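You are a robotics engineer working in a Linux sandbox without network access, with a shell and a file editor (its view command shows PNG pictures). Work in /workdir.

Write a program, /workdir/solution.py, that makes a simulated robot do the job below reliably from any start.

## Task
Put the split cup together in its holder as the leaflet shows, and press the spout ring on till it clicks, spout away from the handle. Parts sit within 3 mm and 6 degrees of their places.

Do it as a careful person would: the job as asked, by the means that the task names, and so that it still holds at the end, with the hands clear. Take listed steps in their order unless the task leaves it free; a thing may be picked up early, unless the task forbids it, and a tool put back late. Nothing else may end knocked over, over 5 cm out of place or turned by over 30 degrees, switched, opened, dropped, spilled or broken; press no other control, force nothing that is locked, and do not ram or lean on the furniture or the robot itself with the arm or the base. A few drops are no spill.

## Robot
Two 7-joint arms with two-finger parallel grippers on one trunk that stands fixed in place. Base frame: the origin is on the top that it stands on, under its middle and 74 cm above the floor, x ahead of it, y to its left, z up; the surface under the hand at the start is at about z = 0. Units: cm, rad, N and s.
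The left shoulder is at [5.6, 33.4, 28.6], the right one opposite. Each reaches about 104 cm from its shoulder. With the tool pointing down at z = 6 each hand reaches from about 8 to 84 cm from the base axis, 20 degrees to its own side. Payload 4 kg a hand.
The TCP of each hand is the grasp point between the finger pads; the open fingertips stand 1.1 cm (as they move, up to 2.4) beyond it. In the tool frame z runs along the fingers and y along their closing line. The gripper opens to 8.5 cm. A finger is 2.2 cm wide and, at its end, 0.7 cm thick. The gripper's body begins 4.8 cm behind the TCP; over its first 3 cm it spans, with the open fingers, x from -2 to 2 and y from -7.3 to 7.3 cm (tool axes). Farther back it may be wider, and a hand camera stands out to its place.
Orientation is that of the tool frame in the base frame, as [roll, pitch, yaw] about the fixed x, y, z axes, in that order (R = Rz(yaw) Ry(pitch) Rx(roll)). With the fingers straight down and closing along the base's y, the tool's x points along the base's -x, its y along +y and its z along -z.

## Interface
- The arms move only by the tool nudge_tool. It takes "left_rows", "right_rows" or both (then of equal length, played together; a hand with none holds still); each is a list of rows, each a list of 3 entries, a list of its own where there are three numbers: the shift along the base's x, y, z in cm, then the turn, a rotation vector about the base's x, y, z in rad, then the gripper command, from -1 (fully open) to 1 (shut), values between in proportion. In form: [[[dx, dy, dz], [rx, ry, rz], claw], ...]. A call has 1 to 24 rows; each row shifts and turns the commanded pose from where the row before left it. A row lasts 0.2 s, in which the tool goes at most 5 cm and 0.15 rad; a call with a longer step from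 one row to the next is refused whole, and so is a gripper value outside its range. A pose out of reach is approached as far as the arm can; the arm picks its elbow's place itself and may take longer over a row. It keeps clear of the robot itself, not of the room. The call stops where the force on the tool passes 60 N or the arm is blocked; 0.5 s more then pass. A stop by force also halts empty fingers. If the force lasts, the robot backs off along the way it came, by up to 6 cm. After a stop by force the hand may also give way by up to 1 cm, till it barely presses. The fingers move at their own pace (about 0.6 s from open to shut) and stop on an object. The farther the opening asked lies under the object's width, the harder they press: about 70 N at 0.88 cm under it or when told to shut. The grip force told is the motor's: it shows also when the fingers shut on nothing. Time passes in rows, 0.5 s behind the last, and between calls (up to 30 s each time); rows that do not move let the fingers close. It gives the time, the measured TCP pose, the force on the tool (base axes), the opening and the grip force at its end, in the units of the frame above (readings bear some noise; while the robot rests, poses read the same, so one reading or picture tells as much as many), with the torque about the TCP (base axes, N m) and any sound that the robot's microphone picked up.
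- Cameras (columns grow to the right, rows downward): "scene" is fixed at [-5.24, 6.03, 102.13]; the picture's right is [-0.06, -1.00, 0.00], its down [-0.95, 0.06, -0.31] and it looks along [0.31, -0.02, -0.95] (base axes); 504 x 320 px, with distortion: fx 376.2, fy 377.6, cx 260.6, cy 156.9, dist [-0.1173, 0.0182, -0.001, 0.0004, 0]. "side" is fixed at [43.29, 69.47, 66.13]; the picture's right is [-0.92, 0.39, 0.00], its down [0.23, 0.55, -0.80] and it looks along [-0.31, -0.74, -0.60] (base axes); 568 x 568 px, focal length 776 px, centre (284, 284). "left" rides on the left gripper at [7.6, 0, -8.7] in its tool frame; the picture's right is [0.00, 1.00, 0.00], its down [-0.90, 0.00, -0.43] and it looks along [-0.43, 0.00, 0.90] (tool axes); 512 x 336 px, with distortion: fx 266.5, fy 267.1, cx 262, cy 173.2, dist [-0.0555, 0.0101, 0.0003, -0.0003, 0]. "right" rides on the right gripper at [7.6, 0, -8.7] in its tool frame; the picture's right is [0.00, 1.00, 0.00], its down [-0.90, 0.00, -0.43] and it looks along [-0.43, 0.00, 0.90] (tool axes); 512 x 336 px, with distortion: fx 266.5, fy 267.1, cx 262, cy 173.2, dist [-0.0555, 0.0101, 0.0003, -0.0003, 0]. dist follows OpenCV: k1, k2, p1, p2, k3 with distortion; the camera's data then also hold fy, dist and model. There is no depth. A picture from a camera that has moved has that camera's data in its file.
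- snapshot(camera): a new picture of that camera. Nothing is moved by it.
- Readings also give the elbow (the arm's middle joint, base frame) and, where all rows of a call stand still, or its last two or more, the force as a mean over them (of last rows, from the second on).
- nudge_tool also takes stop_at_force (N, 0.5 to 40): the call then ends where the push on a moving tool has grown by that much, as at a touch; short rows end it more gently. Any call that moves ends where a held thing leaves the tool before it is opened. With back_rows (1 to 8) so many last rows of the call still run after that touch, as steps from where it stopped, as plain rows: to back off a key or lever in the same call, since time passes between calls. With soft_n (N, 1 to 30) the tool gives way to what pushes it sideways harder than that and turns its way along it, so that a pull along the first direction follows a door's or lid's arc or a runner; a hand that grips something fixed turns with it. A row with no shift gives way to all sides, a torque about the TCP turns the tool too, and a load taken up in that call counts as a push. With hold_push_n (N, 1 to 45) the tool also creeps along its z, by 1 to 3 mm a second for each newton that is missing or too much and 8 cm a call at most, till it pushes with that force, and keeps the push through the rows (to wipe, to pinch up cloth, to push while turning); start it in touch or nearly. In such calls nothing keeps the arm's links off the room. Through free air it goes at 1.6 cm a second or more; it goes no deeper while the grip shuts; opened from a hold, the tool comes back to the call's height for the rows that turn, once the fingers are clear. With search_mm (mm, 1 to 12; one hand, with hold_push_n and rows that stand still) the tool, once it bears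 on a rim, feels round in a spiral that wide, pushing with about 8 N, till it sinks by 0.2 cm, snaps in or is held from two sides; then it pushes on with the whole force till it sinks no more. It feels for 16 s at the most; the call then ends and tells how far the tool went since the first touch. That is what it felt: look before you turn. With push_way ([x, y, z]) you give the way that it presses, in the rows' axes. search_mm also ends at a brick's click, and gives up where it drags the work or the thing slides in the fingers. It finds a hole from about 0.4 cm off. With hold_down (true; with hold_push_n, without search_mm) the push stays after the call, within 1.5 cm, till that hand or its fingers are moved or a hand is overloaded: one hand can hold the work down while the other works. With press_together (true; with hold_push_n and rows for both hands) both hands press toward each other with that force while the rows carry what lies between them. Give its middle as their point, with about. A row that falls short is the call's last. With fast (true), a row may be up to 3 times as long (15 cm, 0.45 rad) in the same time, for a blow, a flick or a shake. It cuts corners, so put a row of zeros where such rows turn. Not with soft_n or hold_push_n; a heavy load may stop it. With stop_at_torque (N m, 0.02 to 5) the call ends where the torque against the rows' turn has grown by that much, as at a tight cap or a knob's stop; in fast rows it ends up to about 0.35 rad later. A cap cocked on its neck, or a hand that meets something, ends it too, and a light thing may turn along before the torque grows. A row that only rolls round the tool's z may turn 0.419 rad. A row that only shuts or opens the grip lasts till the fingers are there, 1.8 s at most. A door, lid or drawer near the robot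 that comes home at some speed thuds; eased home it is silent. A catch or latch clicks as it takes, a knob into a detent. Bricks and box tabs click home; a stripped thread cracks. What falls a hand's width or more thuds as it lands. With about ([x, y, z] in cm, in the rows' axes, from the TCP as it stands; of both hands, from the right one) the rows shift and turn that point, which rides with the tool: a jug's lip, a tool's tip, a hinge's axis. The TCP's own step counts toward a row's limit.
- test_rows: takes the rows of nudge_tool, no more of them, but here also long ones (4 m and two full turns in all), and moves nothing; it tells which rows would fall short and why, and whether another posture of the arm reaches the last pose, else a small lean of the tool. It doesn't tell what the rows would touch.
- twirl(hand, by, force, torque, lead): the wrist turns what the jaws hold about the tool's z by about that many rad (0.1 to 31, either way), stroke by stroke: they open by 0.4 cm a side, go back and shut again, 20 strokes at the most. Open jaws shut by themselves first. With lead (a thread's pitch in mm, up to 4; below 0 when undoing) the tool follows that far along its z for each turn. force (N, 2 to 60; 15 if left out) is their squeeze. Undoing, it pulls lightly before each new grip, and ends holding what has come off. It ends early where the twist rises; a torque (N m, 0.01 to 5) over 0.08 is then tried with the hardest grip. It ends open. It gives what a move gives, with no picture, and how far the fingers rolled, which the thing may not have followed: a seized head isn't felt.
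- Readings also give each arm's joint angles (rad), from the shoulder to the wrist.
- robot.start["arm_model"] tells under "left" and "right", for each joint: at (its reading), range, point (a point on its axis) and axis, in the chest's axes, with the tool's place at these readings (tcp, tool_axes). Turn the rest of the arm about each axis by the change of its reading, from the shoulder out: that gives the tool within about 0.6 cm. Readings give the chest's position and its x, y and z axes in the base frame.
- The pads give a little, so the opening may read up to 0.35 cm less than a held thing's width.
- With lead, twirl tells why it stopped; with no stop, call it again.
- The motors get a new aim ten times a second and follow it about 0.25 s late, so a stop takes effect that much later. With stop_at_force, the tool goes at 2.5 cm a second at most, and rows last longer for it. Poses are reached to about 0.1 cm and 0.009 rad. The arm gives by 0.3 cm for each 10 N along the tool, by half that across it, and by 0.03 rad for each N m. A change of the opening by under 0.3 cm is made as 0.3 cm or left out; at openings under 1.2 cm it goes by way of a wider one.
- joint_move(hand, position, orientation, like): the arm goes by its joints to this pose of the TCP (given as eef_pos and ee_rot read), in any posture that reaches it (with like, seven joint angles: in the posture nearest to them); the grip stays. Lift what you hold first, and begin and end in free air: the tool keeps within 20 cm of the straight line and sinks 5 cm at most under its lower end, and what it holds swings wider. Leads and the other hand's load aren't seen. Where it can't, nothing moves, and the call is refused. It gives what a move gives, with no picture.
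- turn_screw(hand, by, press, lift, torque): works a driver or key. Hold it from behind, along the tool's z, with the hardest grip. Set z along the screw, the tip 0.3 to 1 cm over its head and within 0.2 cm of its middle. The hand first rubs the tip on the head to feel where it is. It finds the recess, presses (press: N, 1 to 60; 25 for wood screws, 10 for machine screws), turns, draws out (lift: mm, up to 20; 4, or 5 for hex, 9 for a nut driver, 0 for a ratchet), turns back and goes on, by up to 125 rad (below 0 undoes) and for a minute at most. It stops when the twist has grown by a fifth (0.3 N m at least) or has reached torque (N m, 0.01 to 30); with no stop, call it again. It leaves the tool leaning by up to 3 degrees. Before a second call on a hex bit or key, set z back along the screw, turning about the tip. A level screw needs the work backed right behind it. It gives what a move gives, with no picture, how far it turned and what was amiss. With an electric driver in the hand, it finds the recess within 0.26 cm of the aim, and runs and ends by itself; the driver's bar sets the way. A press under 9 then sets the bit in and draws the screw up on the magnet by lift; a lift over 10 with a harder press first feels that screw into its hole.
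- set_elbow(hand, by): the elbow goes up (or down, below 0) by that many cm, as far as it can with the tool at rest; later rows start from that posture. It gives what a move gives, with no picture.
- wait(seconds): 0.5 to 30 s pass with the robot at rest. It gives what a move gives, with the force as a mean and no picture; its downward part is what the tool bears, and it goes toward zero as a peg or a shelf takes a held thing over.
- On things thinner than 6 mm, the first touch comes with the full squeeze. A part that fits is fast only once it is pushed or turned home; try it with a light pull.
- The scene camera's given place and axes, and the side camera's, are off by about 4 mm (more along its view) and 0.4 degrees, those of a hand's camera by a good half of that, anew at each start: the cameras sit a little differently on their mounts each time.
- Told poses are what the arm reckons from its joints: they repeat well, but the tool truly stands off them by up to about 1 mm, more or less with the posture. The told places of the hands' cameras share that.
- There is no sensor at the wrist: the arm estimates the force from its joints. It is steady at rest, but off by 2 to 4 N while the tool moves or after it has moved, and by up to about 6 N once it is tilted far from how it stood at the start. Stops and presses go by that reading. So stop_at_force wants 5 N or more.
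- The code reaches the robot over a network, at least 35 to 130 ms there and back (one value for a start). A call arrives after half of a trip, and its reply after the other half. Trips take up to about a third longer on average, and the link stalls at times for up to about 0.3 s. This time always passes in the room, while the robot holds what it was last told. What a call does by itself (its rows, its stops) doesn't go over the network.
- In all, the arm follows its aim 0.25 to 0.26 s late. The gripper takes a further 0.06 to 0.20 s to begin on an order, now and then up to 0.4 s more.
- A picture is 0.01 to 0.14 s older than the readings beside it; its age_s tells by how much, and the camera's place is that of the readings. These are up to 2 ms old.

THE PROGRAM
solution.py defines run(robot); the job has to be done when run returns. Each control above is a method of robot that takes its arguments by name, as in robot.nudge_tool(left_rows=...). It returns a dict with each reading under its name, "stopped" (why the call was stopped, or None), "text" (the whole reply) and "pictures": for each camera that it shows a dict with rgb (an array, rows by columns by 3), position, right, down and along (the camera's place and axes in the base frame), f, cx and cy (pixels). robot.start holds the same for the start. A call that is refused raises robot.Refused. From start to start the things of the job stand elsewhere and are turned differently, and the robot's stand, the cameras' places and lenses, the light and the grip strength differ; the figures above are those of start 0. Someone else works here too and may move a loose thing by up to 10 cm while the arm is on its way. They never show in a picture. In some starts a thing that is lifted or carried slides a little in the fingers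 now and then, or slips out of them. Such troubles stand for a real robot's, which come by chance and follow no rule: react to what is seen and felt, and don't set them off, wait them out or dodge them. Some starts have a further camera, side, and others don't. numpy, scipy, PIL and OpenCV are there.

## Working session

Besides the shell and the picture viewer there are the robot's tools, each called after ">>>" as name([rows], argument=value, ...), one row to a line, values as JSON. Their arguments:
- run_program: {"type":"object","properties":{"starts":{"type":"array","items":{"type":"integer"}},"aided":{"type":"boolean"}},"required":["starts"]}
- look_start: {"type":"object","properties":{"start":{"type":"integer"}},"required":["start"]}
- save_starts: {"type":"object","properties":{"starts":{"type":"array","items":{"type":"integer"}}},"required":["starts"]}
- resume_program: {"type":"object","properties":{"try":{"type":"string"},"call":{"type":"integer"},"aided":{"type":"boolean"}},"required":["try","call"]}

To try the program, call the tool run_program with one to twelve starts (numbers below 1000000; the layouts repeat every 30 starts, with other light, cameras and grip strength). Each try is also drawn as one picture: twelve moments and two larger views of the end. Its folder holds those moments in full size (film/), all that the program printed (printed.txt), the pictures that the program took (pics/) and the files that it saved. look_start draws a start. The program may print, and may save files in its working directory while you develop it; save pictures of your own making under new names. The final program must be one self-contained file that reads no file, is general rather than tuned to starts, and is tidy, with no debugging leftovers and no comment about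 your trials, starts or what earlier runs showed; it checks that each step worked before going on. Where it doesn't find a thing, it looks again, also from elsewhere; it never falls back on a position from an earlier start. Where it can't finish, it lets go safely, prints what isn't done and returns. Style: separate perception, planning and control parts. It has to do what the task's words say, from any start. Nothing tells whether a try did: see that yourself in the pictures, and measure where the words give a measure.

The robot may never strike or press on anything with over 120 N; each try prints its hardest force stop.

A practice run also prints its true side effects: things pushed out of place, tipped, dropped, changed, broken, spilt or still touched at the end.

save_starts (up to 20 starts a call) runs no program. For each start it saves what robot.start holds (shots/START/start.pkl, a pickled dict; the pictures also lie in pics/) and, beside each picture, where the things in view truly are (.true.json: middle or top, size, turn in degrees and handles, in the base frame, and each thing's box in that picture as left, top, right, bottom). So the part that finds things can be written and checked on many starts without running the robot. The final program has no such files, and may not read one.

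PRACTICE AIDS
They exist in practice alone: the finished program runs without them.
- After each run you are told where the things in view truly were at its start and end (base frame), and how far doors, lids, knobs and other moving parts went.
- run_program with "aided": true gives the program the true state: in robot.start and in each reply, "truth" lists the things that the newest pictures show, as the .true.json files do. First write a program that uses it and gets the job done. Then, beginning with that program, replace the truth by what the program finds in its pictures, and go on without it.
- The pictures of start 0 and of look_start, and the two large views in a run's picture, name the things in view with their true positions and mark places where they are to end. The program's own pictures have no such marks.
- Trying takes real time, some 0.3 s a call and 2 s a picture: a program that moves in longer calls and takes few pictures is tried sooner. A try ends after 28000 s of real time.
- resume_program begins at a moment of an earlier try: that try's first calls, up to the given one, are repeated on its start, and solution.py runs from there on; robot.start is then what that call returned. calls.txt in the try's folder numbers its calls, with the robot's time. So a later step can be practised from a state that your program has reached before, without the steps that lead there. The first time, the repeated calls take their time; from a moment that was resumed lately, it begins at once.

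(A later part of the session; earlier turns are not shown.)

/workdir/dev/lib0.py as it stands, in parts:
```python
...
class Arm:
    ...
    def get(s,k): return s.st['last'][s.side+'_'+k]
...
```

```bash
cd /workdir; ls runs/004_start0 runs/004_start0/pics; head -c 3500 runs/004_start0/printed.txt; cat runs/004_start0/calls.txt | cut -c1-200 | head -20
cat > dev/mont.py <<'E'
import sys
from PIL import Image, ImageDraw
def mont(files,out,cols=2,scale=1.5,rot=False):
    ims=[Image.open(f).convert('RGB') for f in files]
    w=int(max(i.width for i in ims)*scale); h=int(max(i.height for i in ims)*scale)
    W=Image.new('RGB',(w*cols,h*((len(ims)+cols-1)//cols)))
    for k,(im,f) in enumerate(zip(ims,files)):
        im=im.resize((int(im.width*scale),int(im.height*scale)),Image.LANCZOS)
        ImageDraw.Draw(im).text((3,3),'/'.join(f.split('/')[-3:]),fill=(255,0,0))
        W.paste(im,((k%cols)*w,(k//cols)*h))
    W.save(out)
if __name__=='__main__':
    mont(sys.argv[4:],sys.argv[1],int(sys.argv[2]),float(sys.argv[3]))
E
```

```text
runs/004_start0:
calls.txt
film
film.png
pics
printed.txt
solution.py

runs/004_start0/pics:
000_left.json
000_left.png
000_right.json
000_right.png
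000_scene.json
000_scene.png
000_side.json
000_side.png
003_right.json
003_right.png
005_right.json
005_right.png
008_right.json
008_right.png
010_right.json
010_right.png
014_right.json
014_right.png
017_right.json
017_right.png
020_right.json
020_right.png
025_left.json
025_left.png
027_left.json
027_left.png
030_left.json
030_left.png
032_left.json
032_left.png
034_left.json
034_left.png
035_side.json
035_side.png
[{'name': 'medium divider', 'centre': [27.1, 17.3, 5.4], 'size': [0.3, 8.7, 9.5], 'yaw': 179.0, 'tilt': 0, 'foot_top_z': [0.6, 10.1]}, {'name': 'narrow divider', 'centre': [20.7, 17.4, 5.4], 'size': [0.3, 6.9, 9.5], 'yaw': 179.0, 'tilt': 0, 'foot_top_z': [0.6, 10.1]}, {'name': 'wide divider', 'centre': [30.3, 17.2, 5.4], 'size': [0.3, 9.3, 9.5], 'yaw': 179.0, 'tilt': 0, 'foot_top_z': [0.6, 10.1]}, {'name': 'medium divider', 'centre': [33.5, 17.2, 5.4], 'size': [0.3, 8.7, 9.5], 'yaw': 179.0, 'tilt': 0, 'foot_top_z': [0.6, 10.1]}, {'name': 'narrow divider', 'centre': [23.9, 17.3, 5.4], 'size': [0.3, 6.9, 9.5], 'yaw': 179.0, 'tilt': 0, 'foot_top_z': [0.6, 10.1]}, {'name': 'cup handle', 'centre': [11.8, 12.8, 2.4], 'size': [2.2, 4.4, 4.8], 'yaw': 138.0, 'tilt': 0, 'foot_top_z': [0.0, 4.8]}, {'name': 'spout ring', 'centre': [22.5, -22.2, 1.2], 'size': [10.8, 12.4, 2.4], 'yaw': -128.0, 'tilt': 0, 'foot_top_z': [0.0, 2.4]}, {'name': 'cup leaflet', 'centre': [48.9, 4.7, 13.3], 'size': [42.0, 19.3, 26.5], 'yaw': -95.0, 'tilt': 0, 'foot_top_z': [0.0, 26.5]}, {'name': 'split cup', 'centre': [20.0, -0.6, 4.6], 'size': [10.0, 11.2, 8.0], 'yaw': -180.0, 'tilt': 0, 'foot_top_z': [0.6, 8.6]}, {'name': 'divider rack', 'centre': [27.1, 17.3, 1.3], 'size': [10.8, 16.4, 2.6], 'yaw': -91.0, 'tilt': 0, 'foot_top_z': [0.0, 2.6]}]
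right go [35 -4 32] err [-0.07 -0.01 -0.03] 0.003 F [1.6, 0.1, 0.8] T [-0.14, 0.52, -0.15] w 8.53 0.0 stop None t 1.4 pics []
time_s: 1.4
left_eef_pos: [44.84, 30.78, 33.74]
left_ee_rot: [3.141, 0.002, 3.142]
left_force: [-0.1, 0.1, 0.0]
left_torque: [0.0, -0.02, 0.01]
left_width: 8.53
left_finger_force: 0.1
left_joint angles: [-0.803, 0.452, -1.304, 1.524, 0.436, 1.497, 2.635]
left_elbow: [17.7, 46.49, 66.7]
right_eef_pos: [34.93, -4.01, 31.97]
right_ee_rot: [3.14, 0.002, -3.14]
right_force: [1.6, 0.1, 0.8]
right_torque: [-0.14, 0.52, -0.15]
right_width: 8.53
right_finger_force: 0.0
right_joint angles: [0.567, 0.26, -0.284, 1.527, 0.073, 1.365, 2.285]
right_elbow: [15.29, -27.81, 69.31]
right joints allow a turn about the tool's z of: [5.585, -0.873]
chest position: [0.0, 0.01, 28.58]
chest axes: [[1.0, 0.0, 0.0], [0.0, 1.0, 0.0], [0.0, 0.0, 1.0]]
dict_keys(['stopped', 'text', 'time_s', 'left_eef_pos', 'left_ee_rot', 'left_force', 'left_torque', 'left_width', 'left_finger_force', 'left_joint angles', 'left_elbow', 'right_eef_pos', 'right_ee_rot', 'right_force', 'right_torque', 'right_width', 'right_finger_force', 'right_joint angles', 'right_elbow', "right joints allow a turn about the tool's z of", 'chest position', 'chest axes', 'truth', 'pictures'])
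right go [23.13  0.   17.48] err [0.03 0.06 0.01] 0.004 F [0.7, -1.2, -1.6] T [0.2, 0.44, -0.03] w 8.53 0.0 stop None t 3.0 pics []
right go [18.14  0.   19.77] err [ 0.07 -0.05 -0.01] 0.005 F [1.3, -0.7, -0.2] T [0.16, 0.34, -0.02] w 8.53 0.1 stop None t 4.7 pics []
right go [20.   -1.86 19.77] err [0.07 0.05 0.  ] 0.003 F [1.2, -0.8, -1.0] T [0.01, 0.6, 0.2] w 8.53 0.0 stop None t 8.1 pics []
right go [20.   -9.91 14.13] err [-0.07 -0.    0.04] 0.005 F [2.0, -0.7, -0.3] T [-0.23, 0.51, 0.18] w 8.53 0.1 stop None t 9.7 pics []
right go [19.93 -9.91 24.17] err [ 0.01 -0.06 -0.06] 0.002 F [0.6, -1.4, 0.3] T [-0.07, 0.24, -0.23] w 8.53 0.1 stop None t 11.1 pics []
right go [20.   -2.38 12.88] err [-0.03  0.06 -0.04] 0.009 F [1.7, 0.0, -0.1] T [-0.04, 0.42, -0.32] w 8.53 0.0 stop None t 13.3 pics []
right go [19.97 -2.32 22.84] err [-0.01 -0.03  0.11] 0.007 F [1.3, 0.5, 0.1] T [-0.35, 0.1 1.4 s nudge_tool
2 3.0 s nudge_tool
3 3.1 s snapshot
4 4.7 s nudge_tool
5 4.8 s snapshot
6 8.1 s nudge_tool
7 8.2 s snapshot
8 9.7 s nudge_tool
9 9.8 s snapshot
10 11.1 s nudge_tool
11 13.3 s nudge_tool
12 13.4 s snapshot
13 14.6 s nudge_tool
14 17.6 s nudge_tool
15 17.7 s snapshot
16 19.1 s nudge_tool
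17 19.2 s snapshot
18 21.9 s nudge_tool
19 23.1 s nudge_tool
20 25.4 s nudge_tool
```

```bash
cd /workdir; P=runs/004_start0/pics; python3 dev/mont.py v/a.png 2 1.8 $P/003_right.png $P/005_right.png $P/008_right.png $P/010_right.png $P/014_right.png $P/017_right.png; python3 dev/mont.py v/b.png 2 1.8 $P/020_right.png $P/025_left.png $P/027_left.png $P/030_left.png $P/032_left.png $P/034_left.png; ls $P
```

```text
000_left.json
000_left.png
000_right.json
000_right.png
000_scene.json
000_scene.png
000_side.json
000_side.png
003_right.json
003_right.png
005_right.json
005_right.png
008_right.json
008_right.png
010_right.json
010_right.png
014_right.json
014_right.png
017_right.json
017_right.png
020_right.json
020_right.png
025_left.json
025_left.png
027_left.json
027_left.png
030_left.json
030_left.png
032_left.json
032_left.png
034_left.json
034_left.png
035_side.json
035_side.png
```

View /workdir/v/a.png

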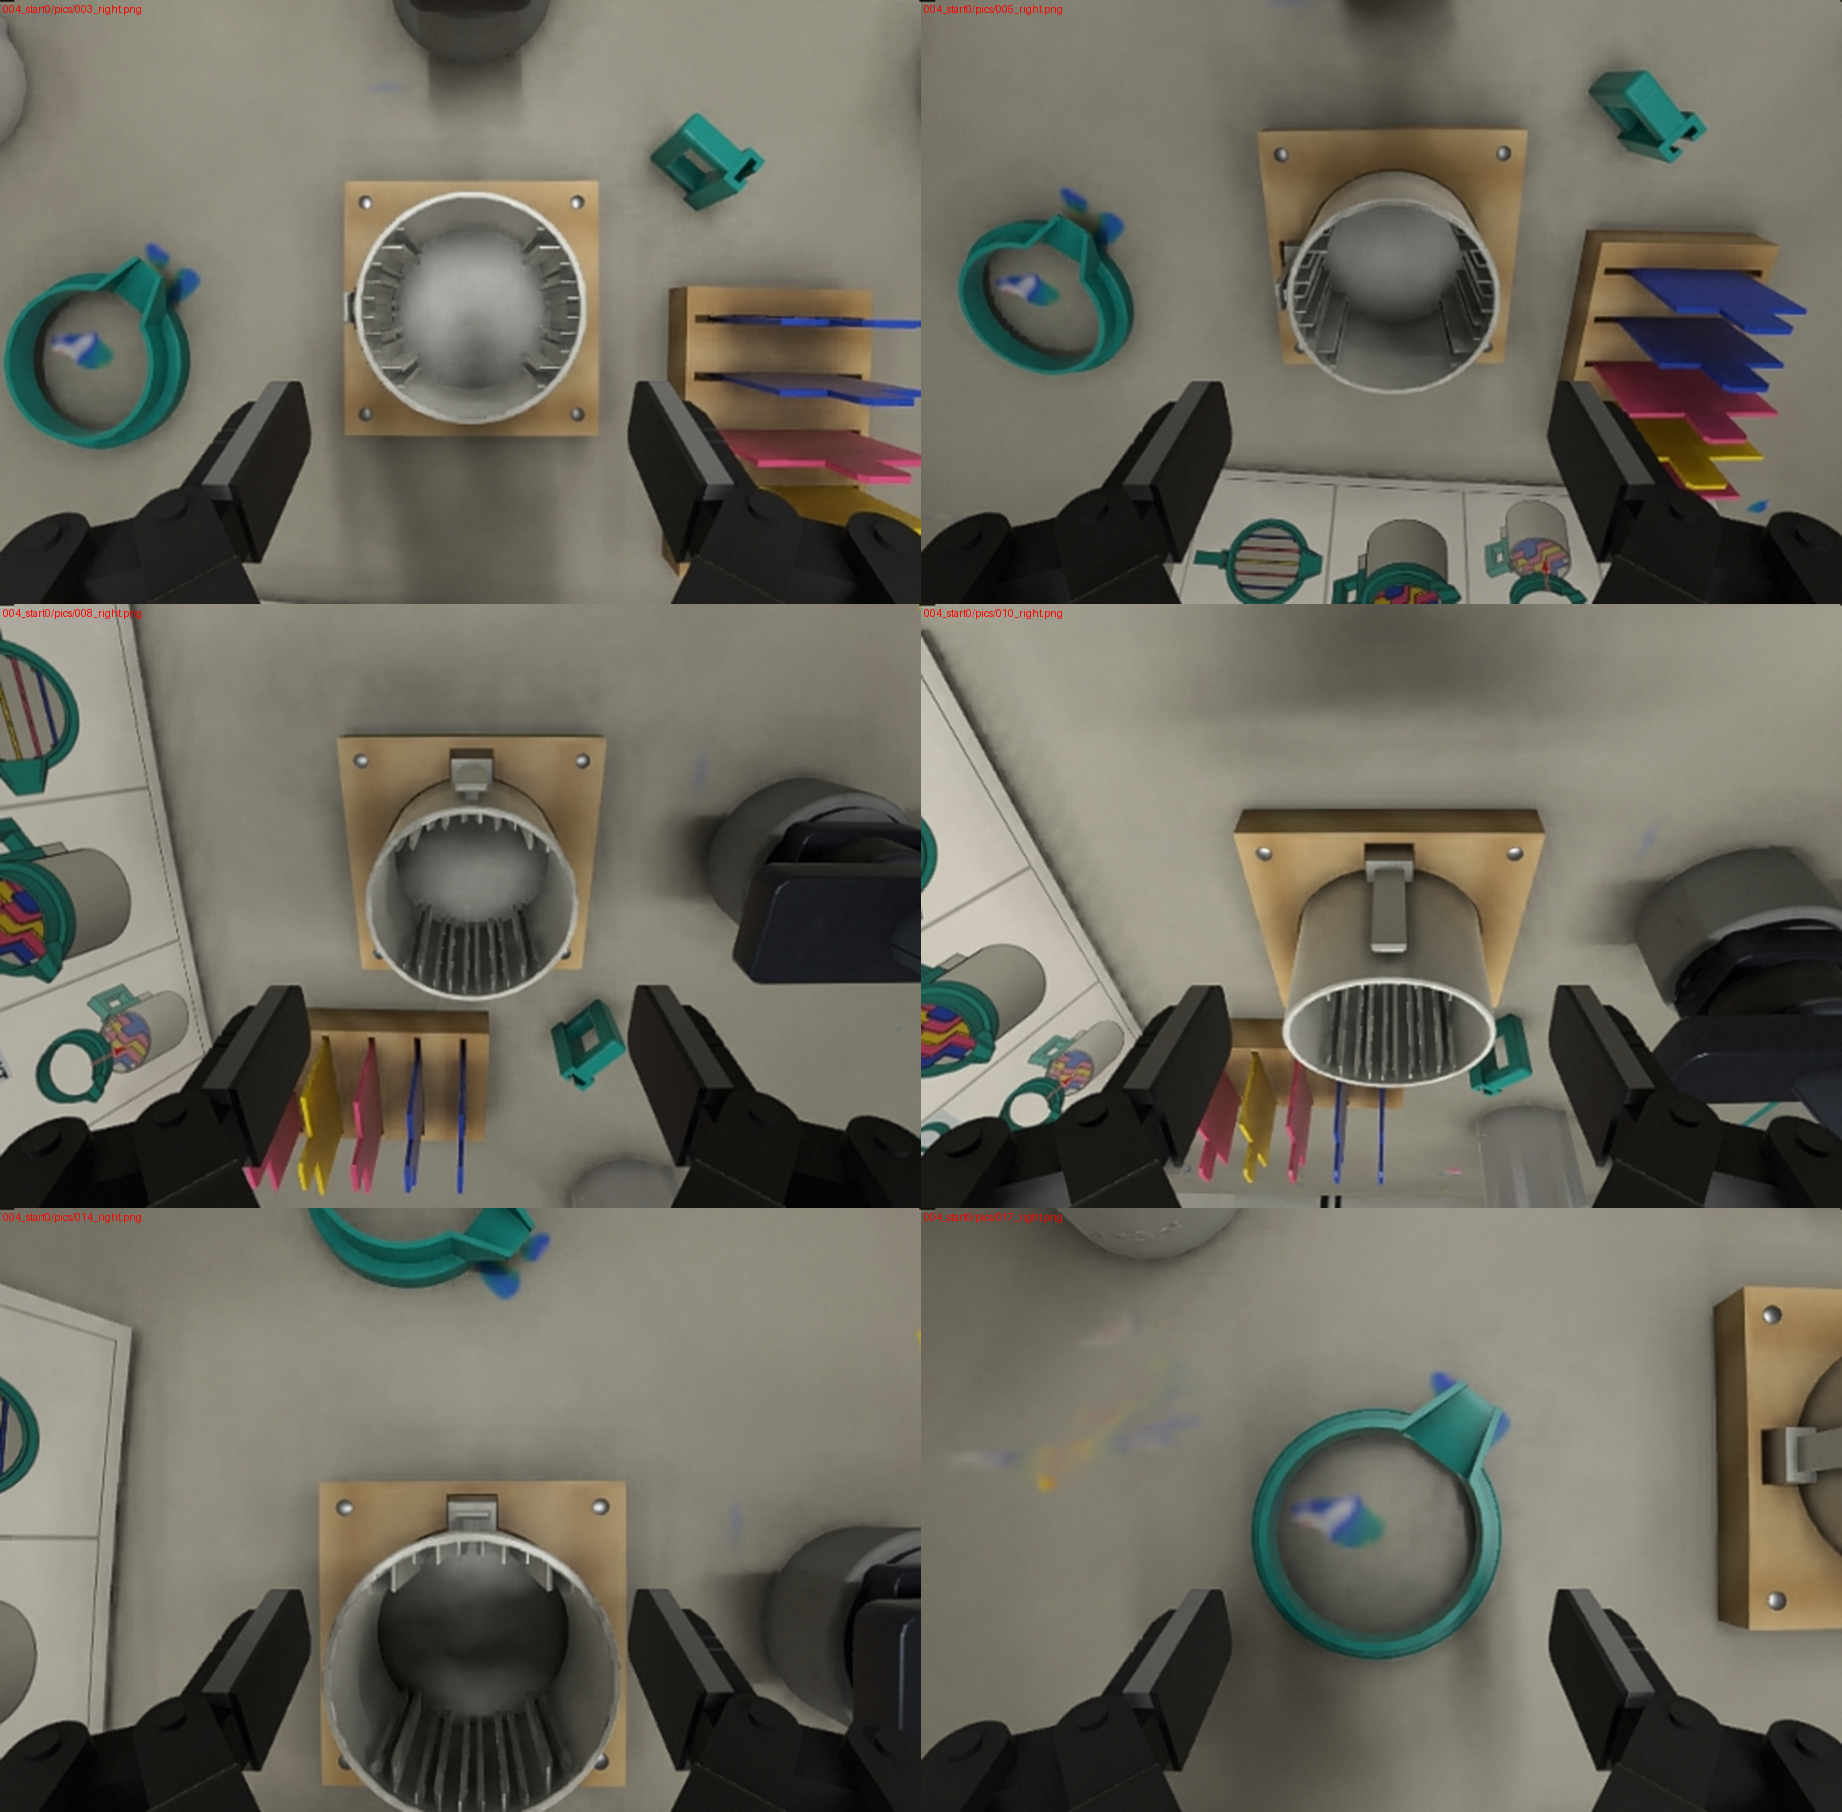

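View /workdir/v/b.png

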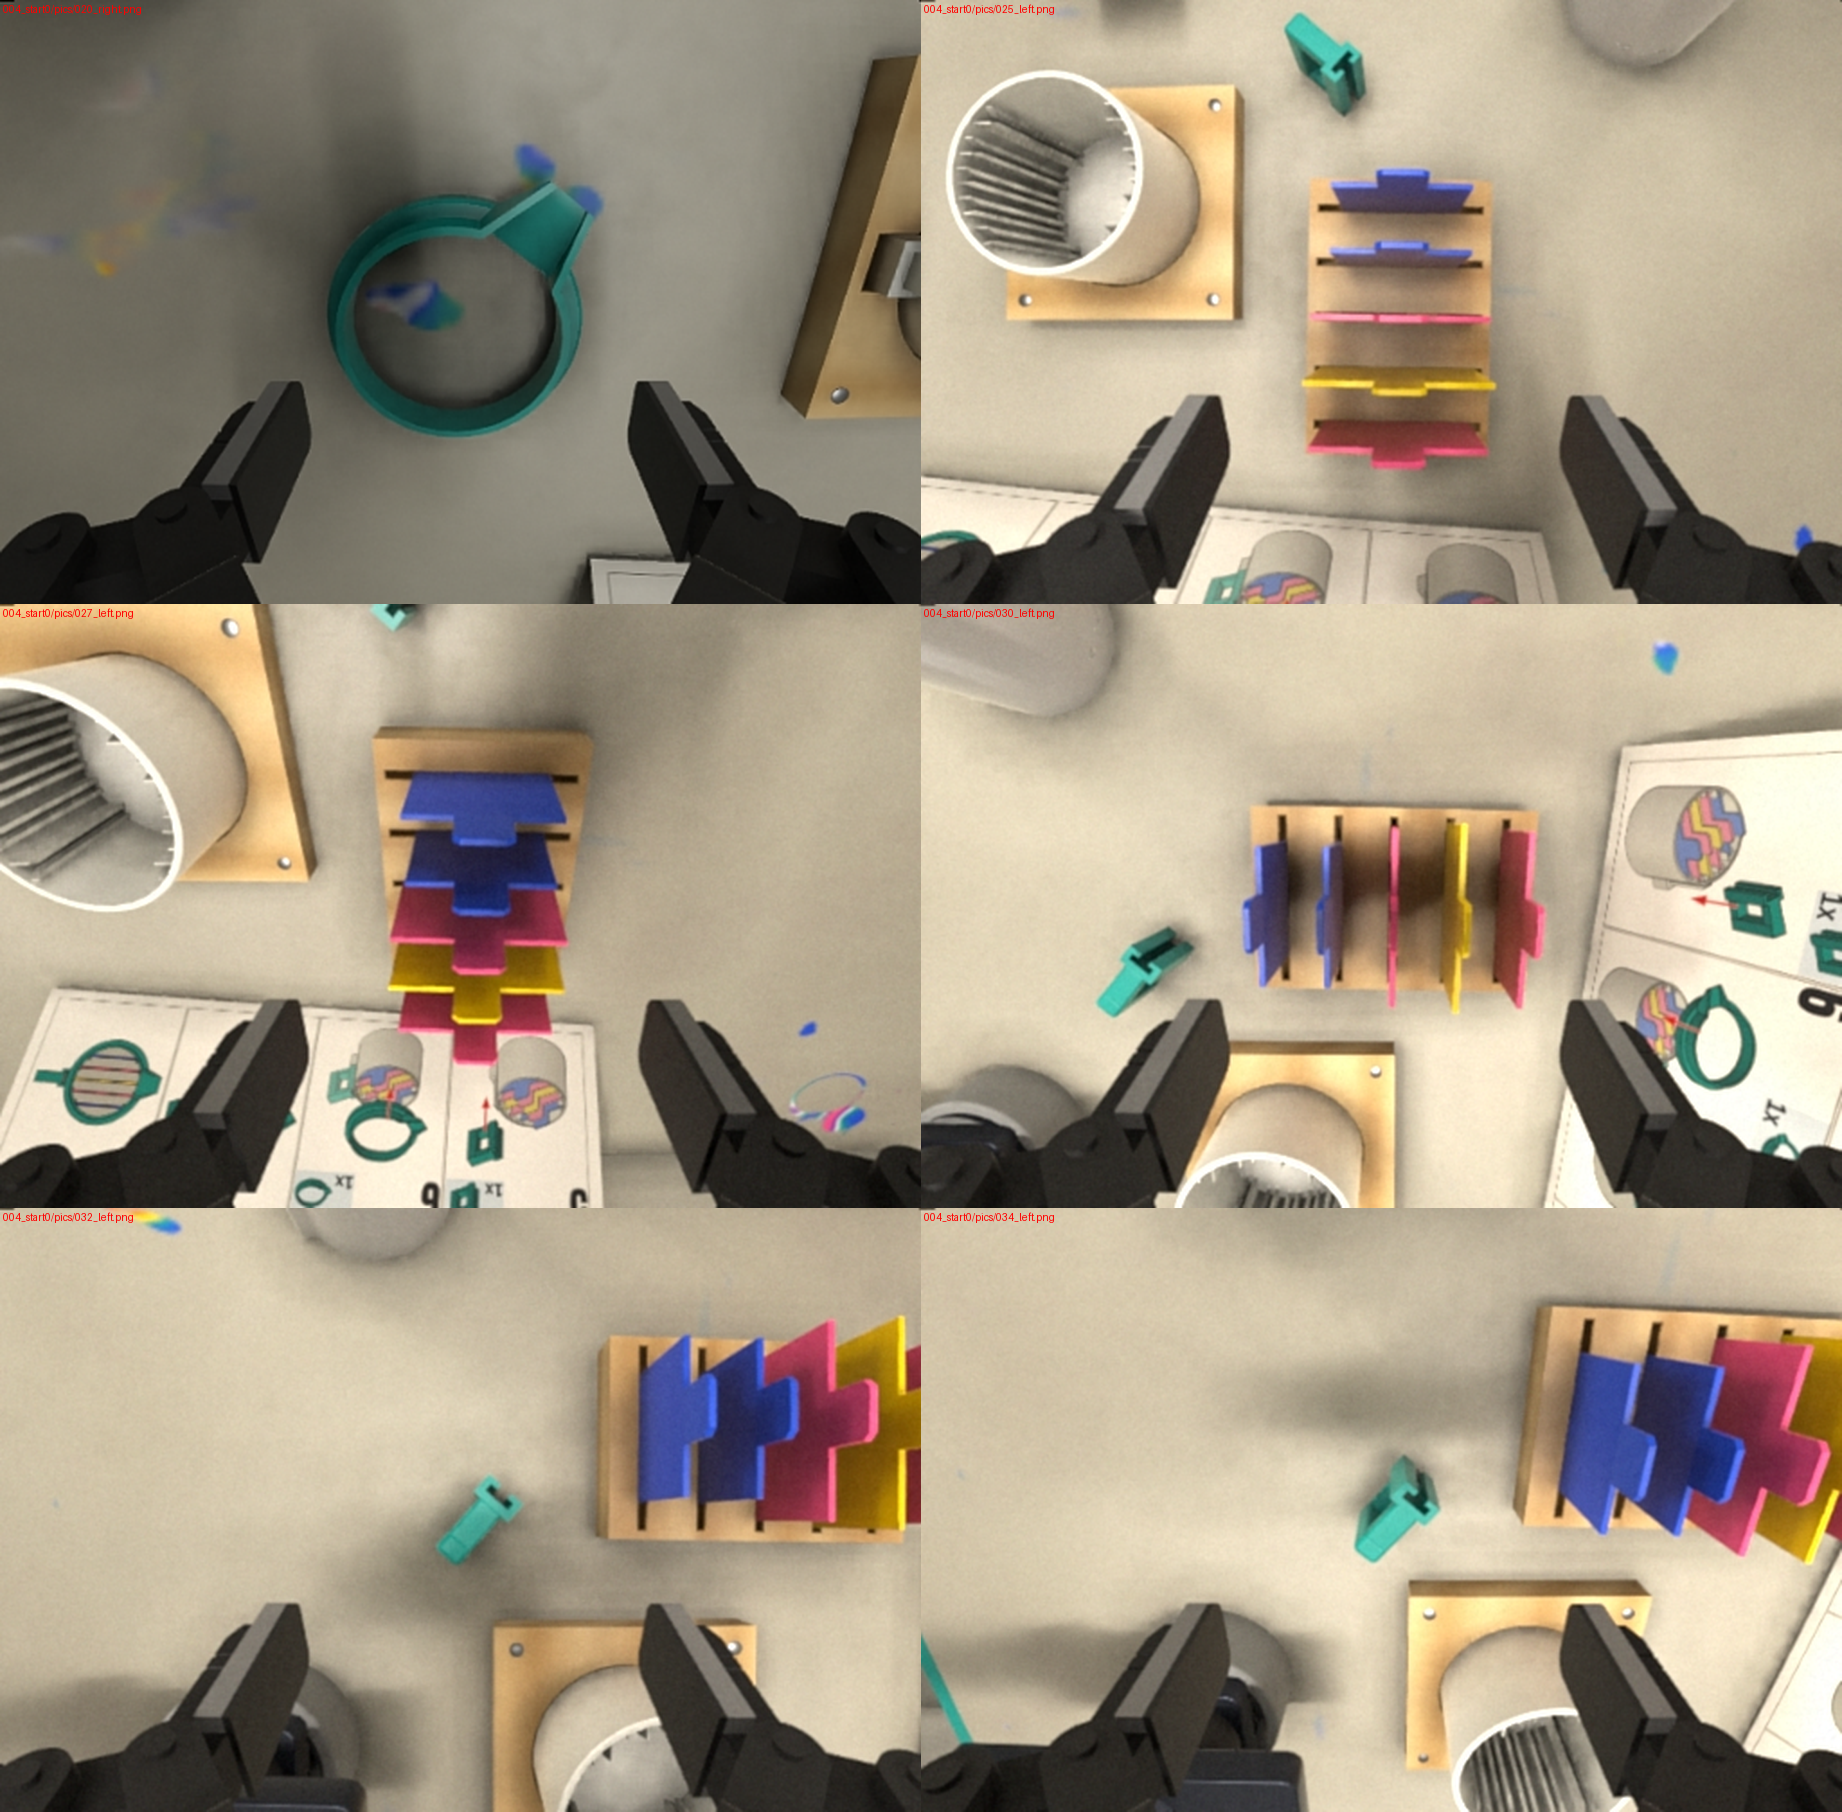

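```bash
cd /workdir; cat > dev/vis.py <<'E'
import numpy as np, json, cv2
from PIL import Image
def load(path):
    p=json.load(open(path.replace('.png','.json')))
    for k in ('position','right','down','along'): p[k]=np.array(p[k],float)
    p['rgb']=np.array(Image.open(path).convert('RGB')); return p
def project(p,X):
    X=np.asarray(X,float); d=X-p['position']
    z=d@p['along']; x=d@p['right']/z; y=d@p['down']/z
    k1,k2,p1,p2,k3=p.get('dist',[0]*5)
    r2=x*x+y*y; s=1+r2*(k1+r2*(k2+r2*k3))
    xd=x*s+2*p1*x*y+p2*(r2+2*x*x); yd=y*s+p1*(r2+2*y*y)+2*p2*x*y
    return np.stack([p['f']*xd+p['cx'],p.get('fy',p['f'])*yd+p['cy']],-1)
def rect(p,o,u,v,hu,hv,res=0.012,grid=0.5,interp=cv2.INTER_CUBIC,gain=1):
    "plane through o; image right=u, image up=v"
    o,u,v=map(lambda a:np.array(a,float),(o,u,v))
    a=np.arange(-hu,hu+1e-6,res); b=np.arange(hv,-hv-1e-6,-res)
    X=o+a[None,:,None]*u+b[:,None,None]*v
    m=project(p,X).astype(np.float32)
    im=cv2.remap(p['rgb'],m[...,0],m[...,1],interp)
    im=np.clip(im*float(gain),0,255).astype(np.uint8)
    if grid:
        ov=im.copy()
        for g in np.arange(-np.floor(hu/grid)*grid,hu,grid):
            c=int(round((g+hu)/res)); cv2.line(ov,(c,0),(c,im.shape[0]),(255,0,0) if abs(g-round(g))<1e-6 else (255,255,0),1)
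        for g in np.arange(-np.floor(hv/grid)*grid,hv,grid):
            c=int(round((hv-g)/res)); cv2.line(ov,(0,c),(im.shape[1],c),(255,0,0) if abs(g-round(g))<1e-6 else (255,255,0),1)
        im=cv2.addWeighted(ov,0.35,im,0.65,0)
        for g in range(-int(hu),int(hu)+1): cv2.putText(im,str(g),(int((g+hu)/res)+2,12),0,0.45,(255,0,0),1)
        for g in range(-int(hv),int(hv)+1): cv2.putText(im,str(g),(2,int((hv-g)/res)-2),0,0.45,(255,0,0),1)
    return im
def save(ims,out,cols=None):
    if not isinstance(ims,list): ims=[ims]
    cols=cols or len(ims)
    w=max(i.shape[1] for i in ims)+4; h=max(i.shape[0] for i in ims)+4
    W=np.zeros((h*((len(ims)+cols-1)//cols),w*cols,3),np.uint8)
    for k,i in enumerate(ims):
        if i.ndim==2: i=np.dstack([i]*3)
        W[(k//cols)*h:(k//cols)*h+i.shape[0],(k%cols)*w:(k%cols)*w+i.shape[1]]=i
    Image.fromarray(W).save(out)
E
cd dev; python3 -c "
from vis import *
P='../runs/004_start0/pics/'
a=rect(load(P+'003_right.png'),[20,0,8.6],[1,0,0],[0,1,0],6,6.5,0.014)
b=rect(load(P+'014_right.png'),[20,0,8.6],[1,0,0],[0,1,0],6,6.5,0.014)
save([a,b],'../v/a.png')
a=rect(load(P+'010_right.png'),[20,-5.7,4],[1,0,0],[0,0,1],3,5,0.012)
b=rect(load(P+'014_right.png'),[20,-5,7.2],[1,0,0],[0,1,0],3,3,0.012)
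c=rect(load(P+'010_right.png'),[20,-5,7.2],[1,0,0],[0,1,0],3,3,0.012)
save([a,b,c],'../v/b.png')
"
```

```text
(no output)
```

View /workdir/v/a.png

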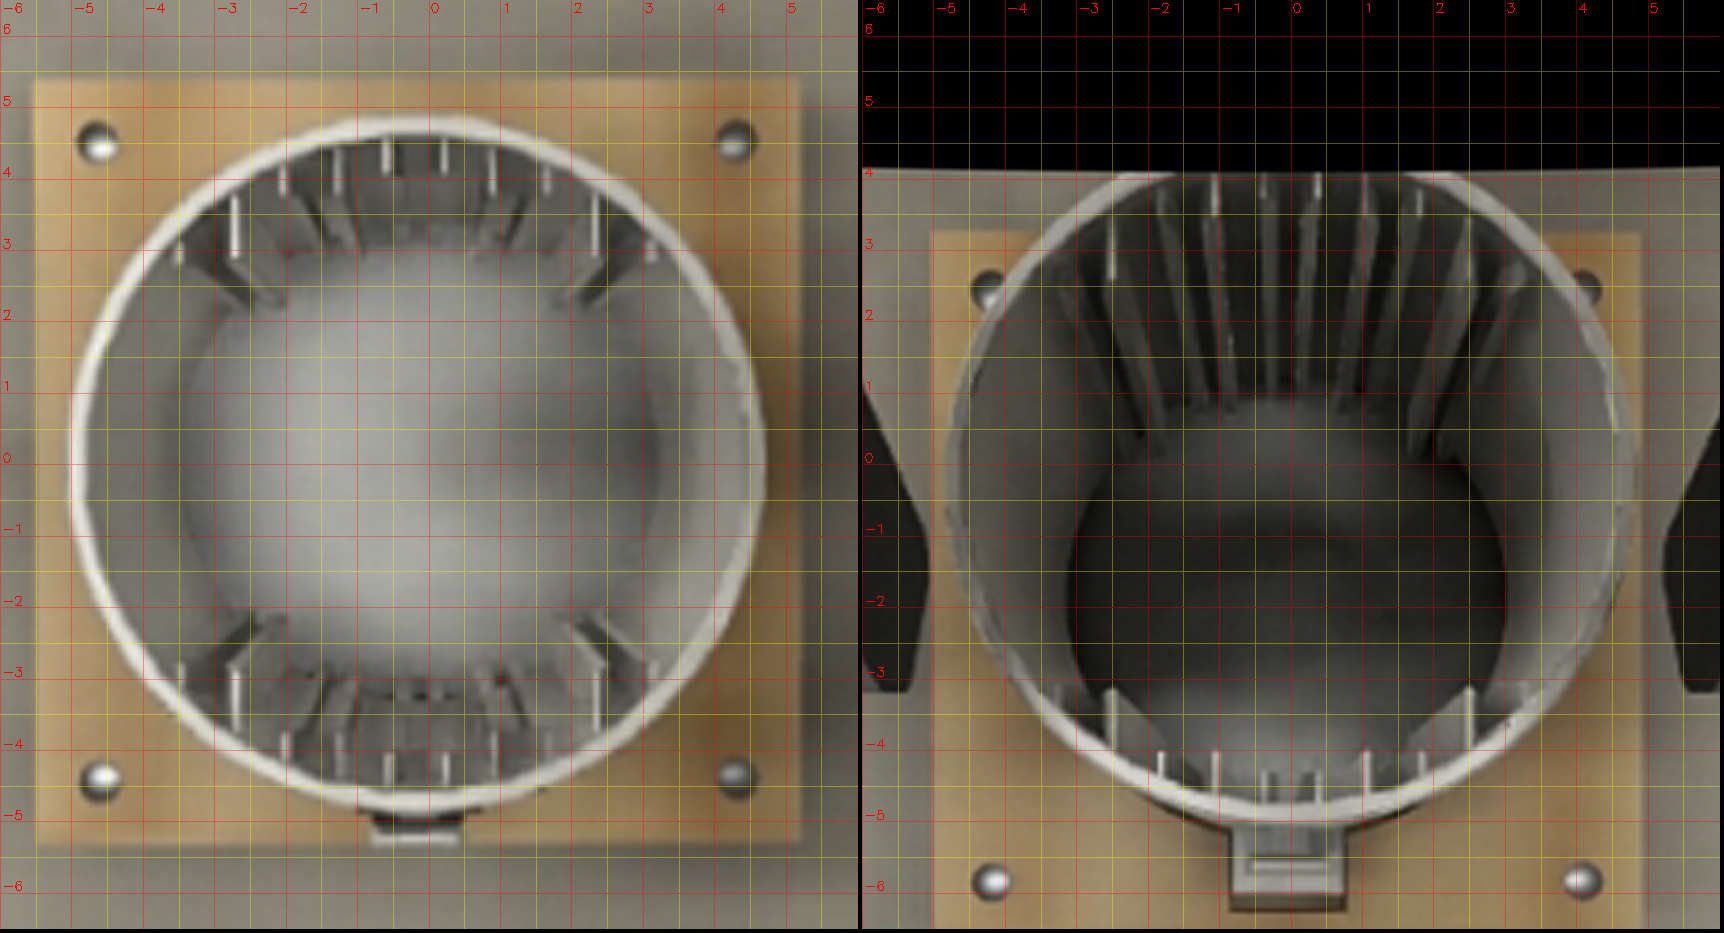

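View /workdir/v/b.png

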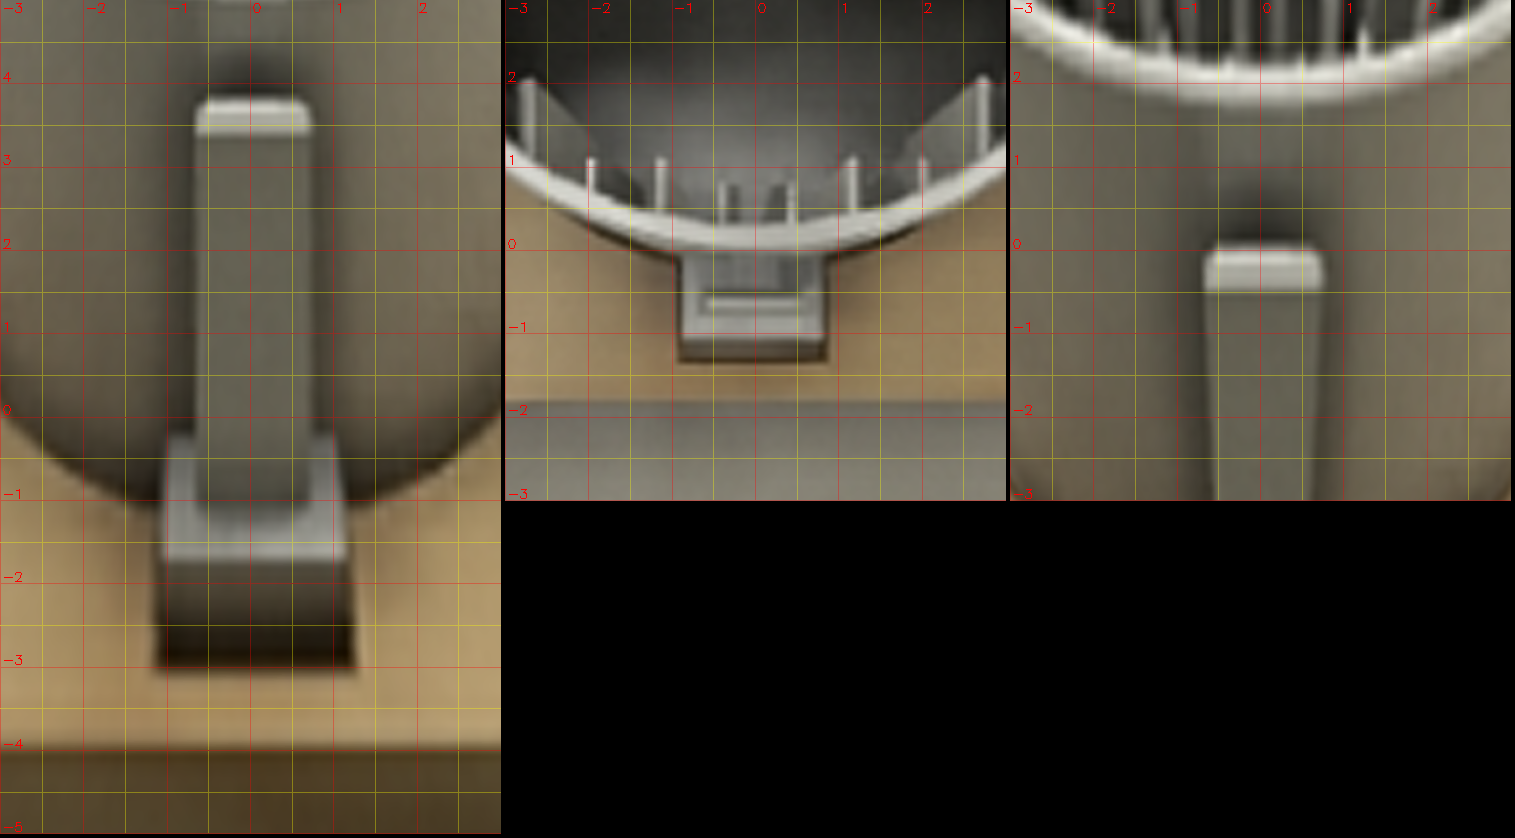

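```bash
cd /workdir/dev; python3 -c "
from vis import *
ims=[]
for s in range(30):
    for c in ('left','right'):
        p=load(f'../shots/{s}/pics/000_{c}.png'); ims.append(cv2.resize(p['rgb'],(256,168),interpolation=cv2.INTER_AREA))
save(ims,'../v/a.png',8)
import collections
print(collections.Counter((load(f'../shots/{s}/pics/000_left.png')['f'],tuple(load(f'../shots/{s}/pics/000_left.png')['dist'])) for s in range(30)))
print([load(f'../shots/{s}/pics/000_scene.png')['rgb'].shape for s in range(0,30,5)])
P='../runs/004_start0/pics/'
ims=[cv2.resize(load(P+'032_left.png')['rgb'][120:220,220:340],None,fx=7,fy=7,interpolation=cv2.INTER_NEAREST),cv2.resize(load(P+'003_right.png')['rgb'][40:140,320:440],None,fx=7,fy=7,interpolation=cv2.INTER_NEAREST)]
save(ims,'../v/b.png')
"
```

```text
Counter({(266.5, (-0.0555, 0.0101, 0.0003, -0.0003, 0)): 30})
[(320, 504, 3), (320, 504, 3), (320, 504, 3), (320, 504, 3), (320, 504, 3), (320, 504, 3)]
```

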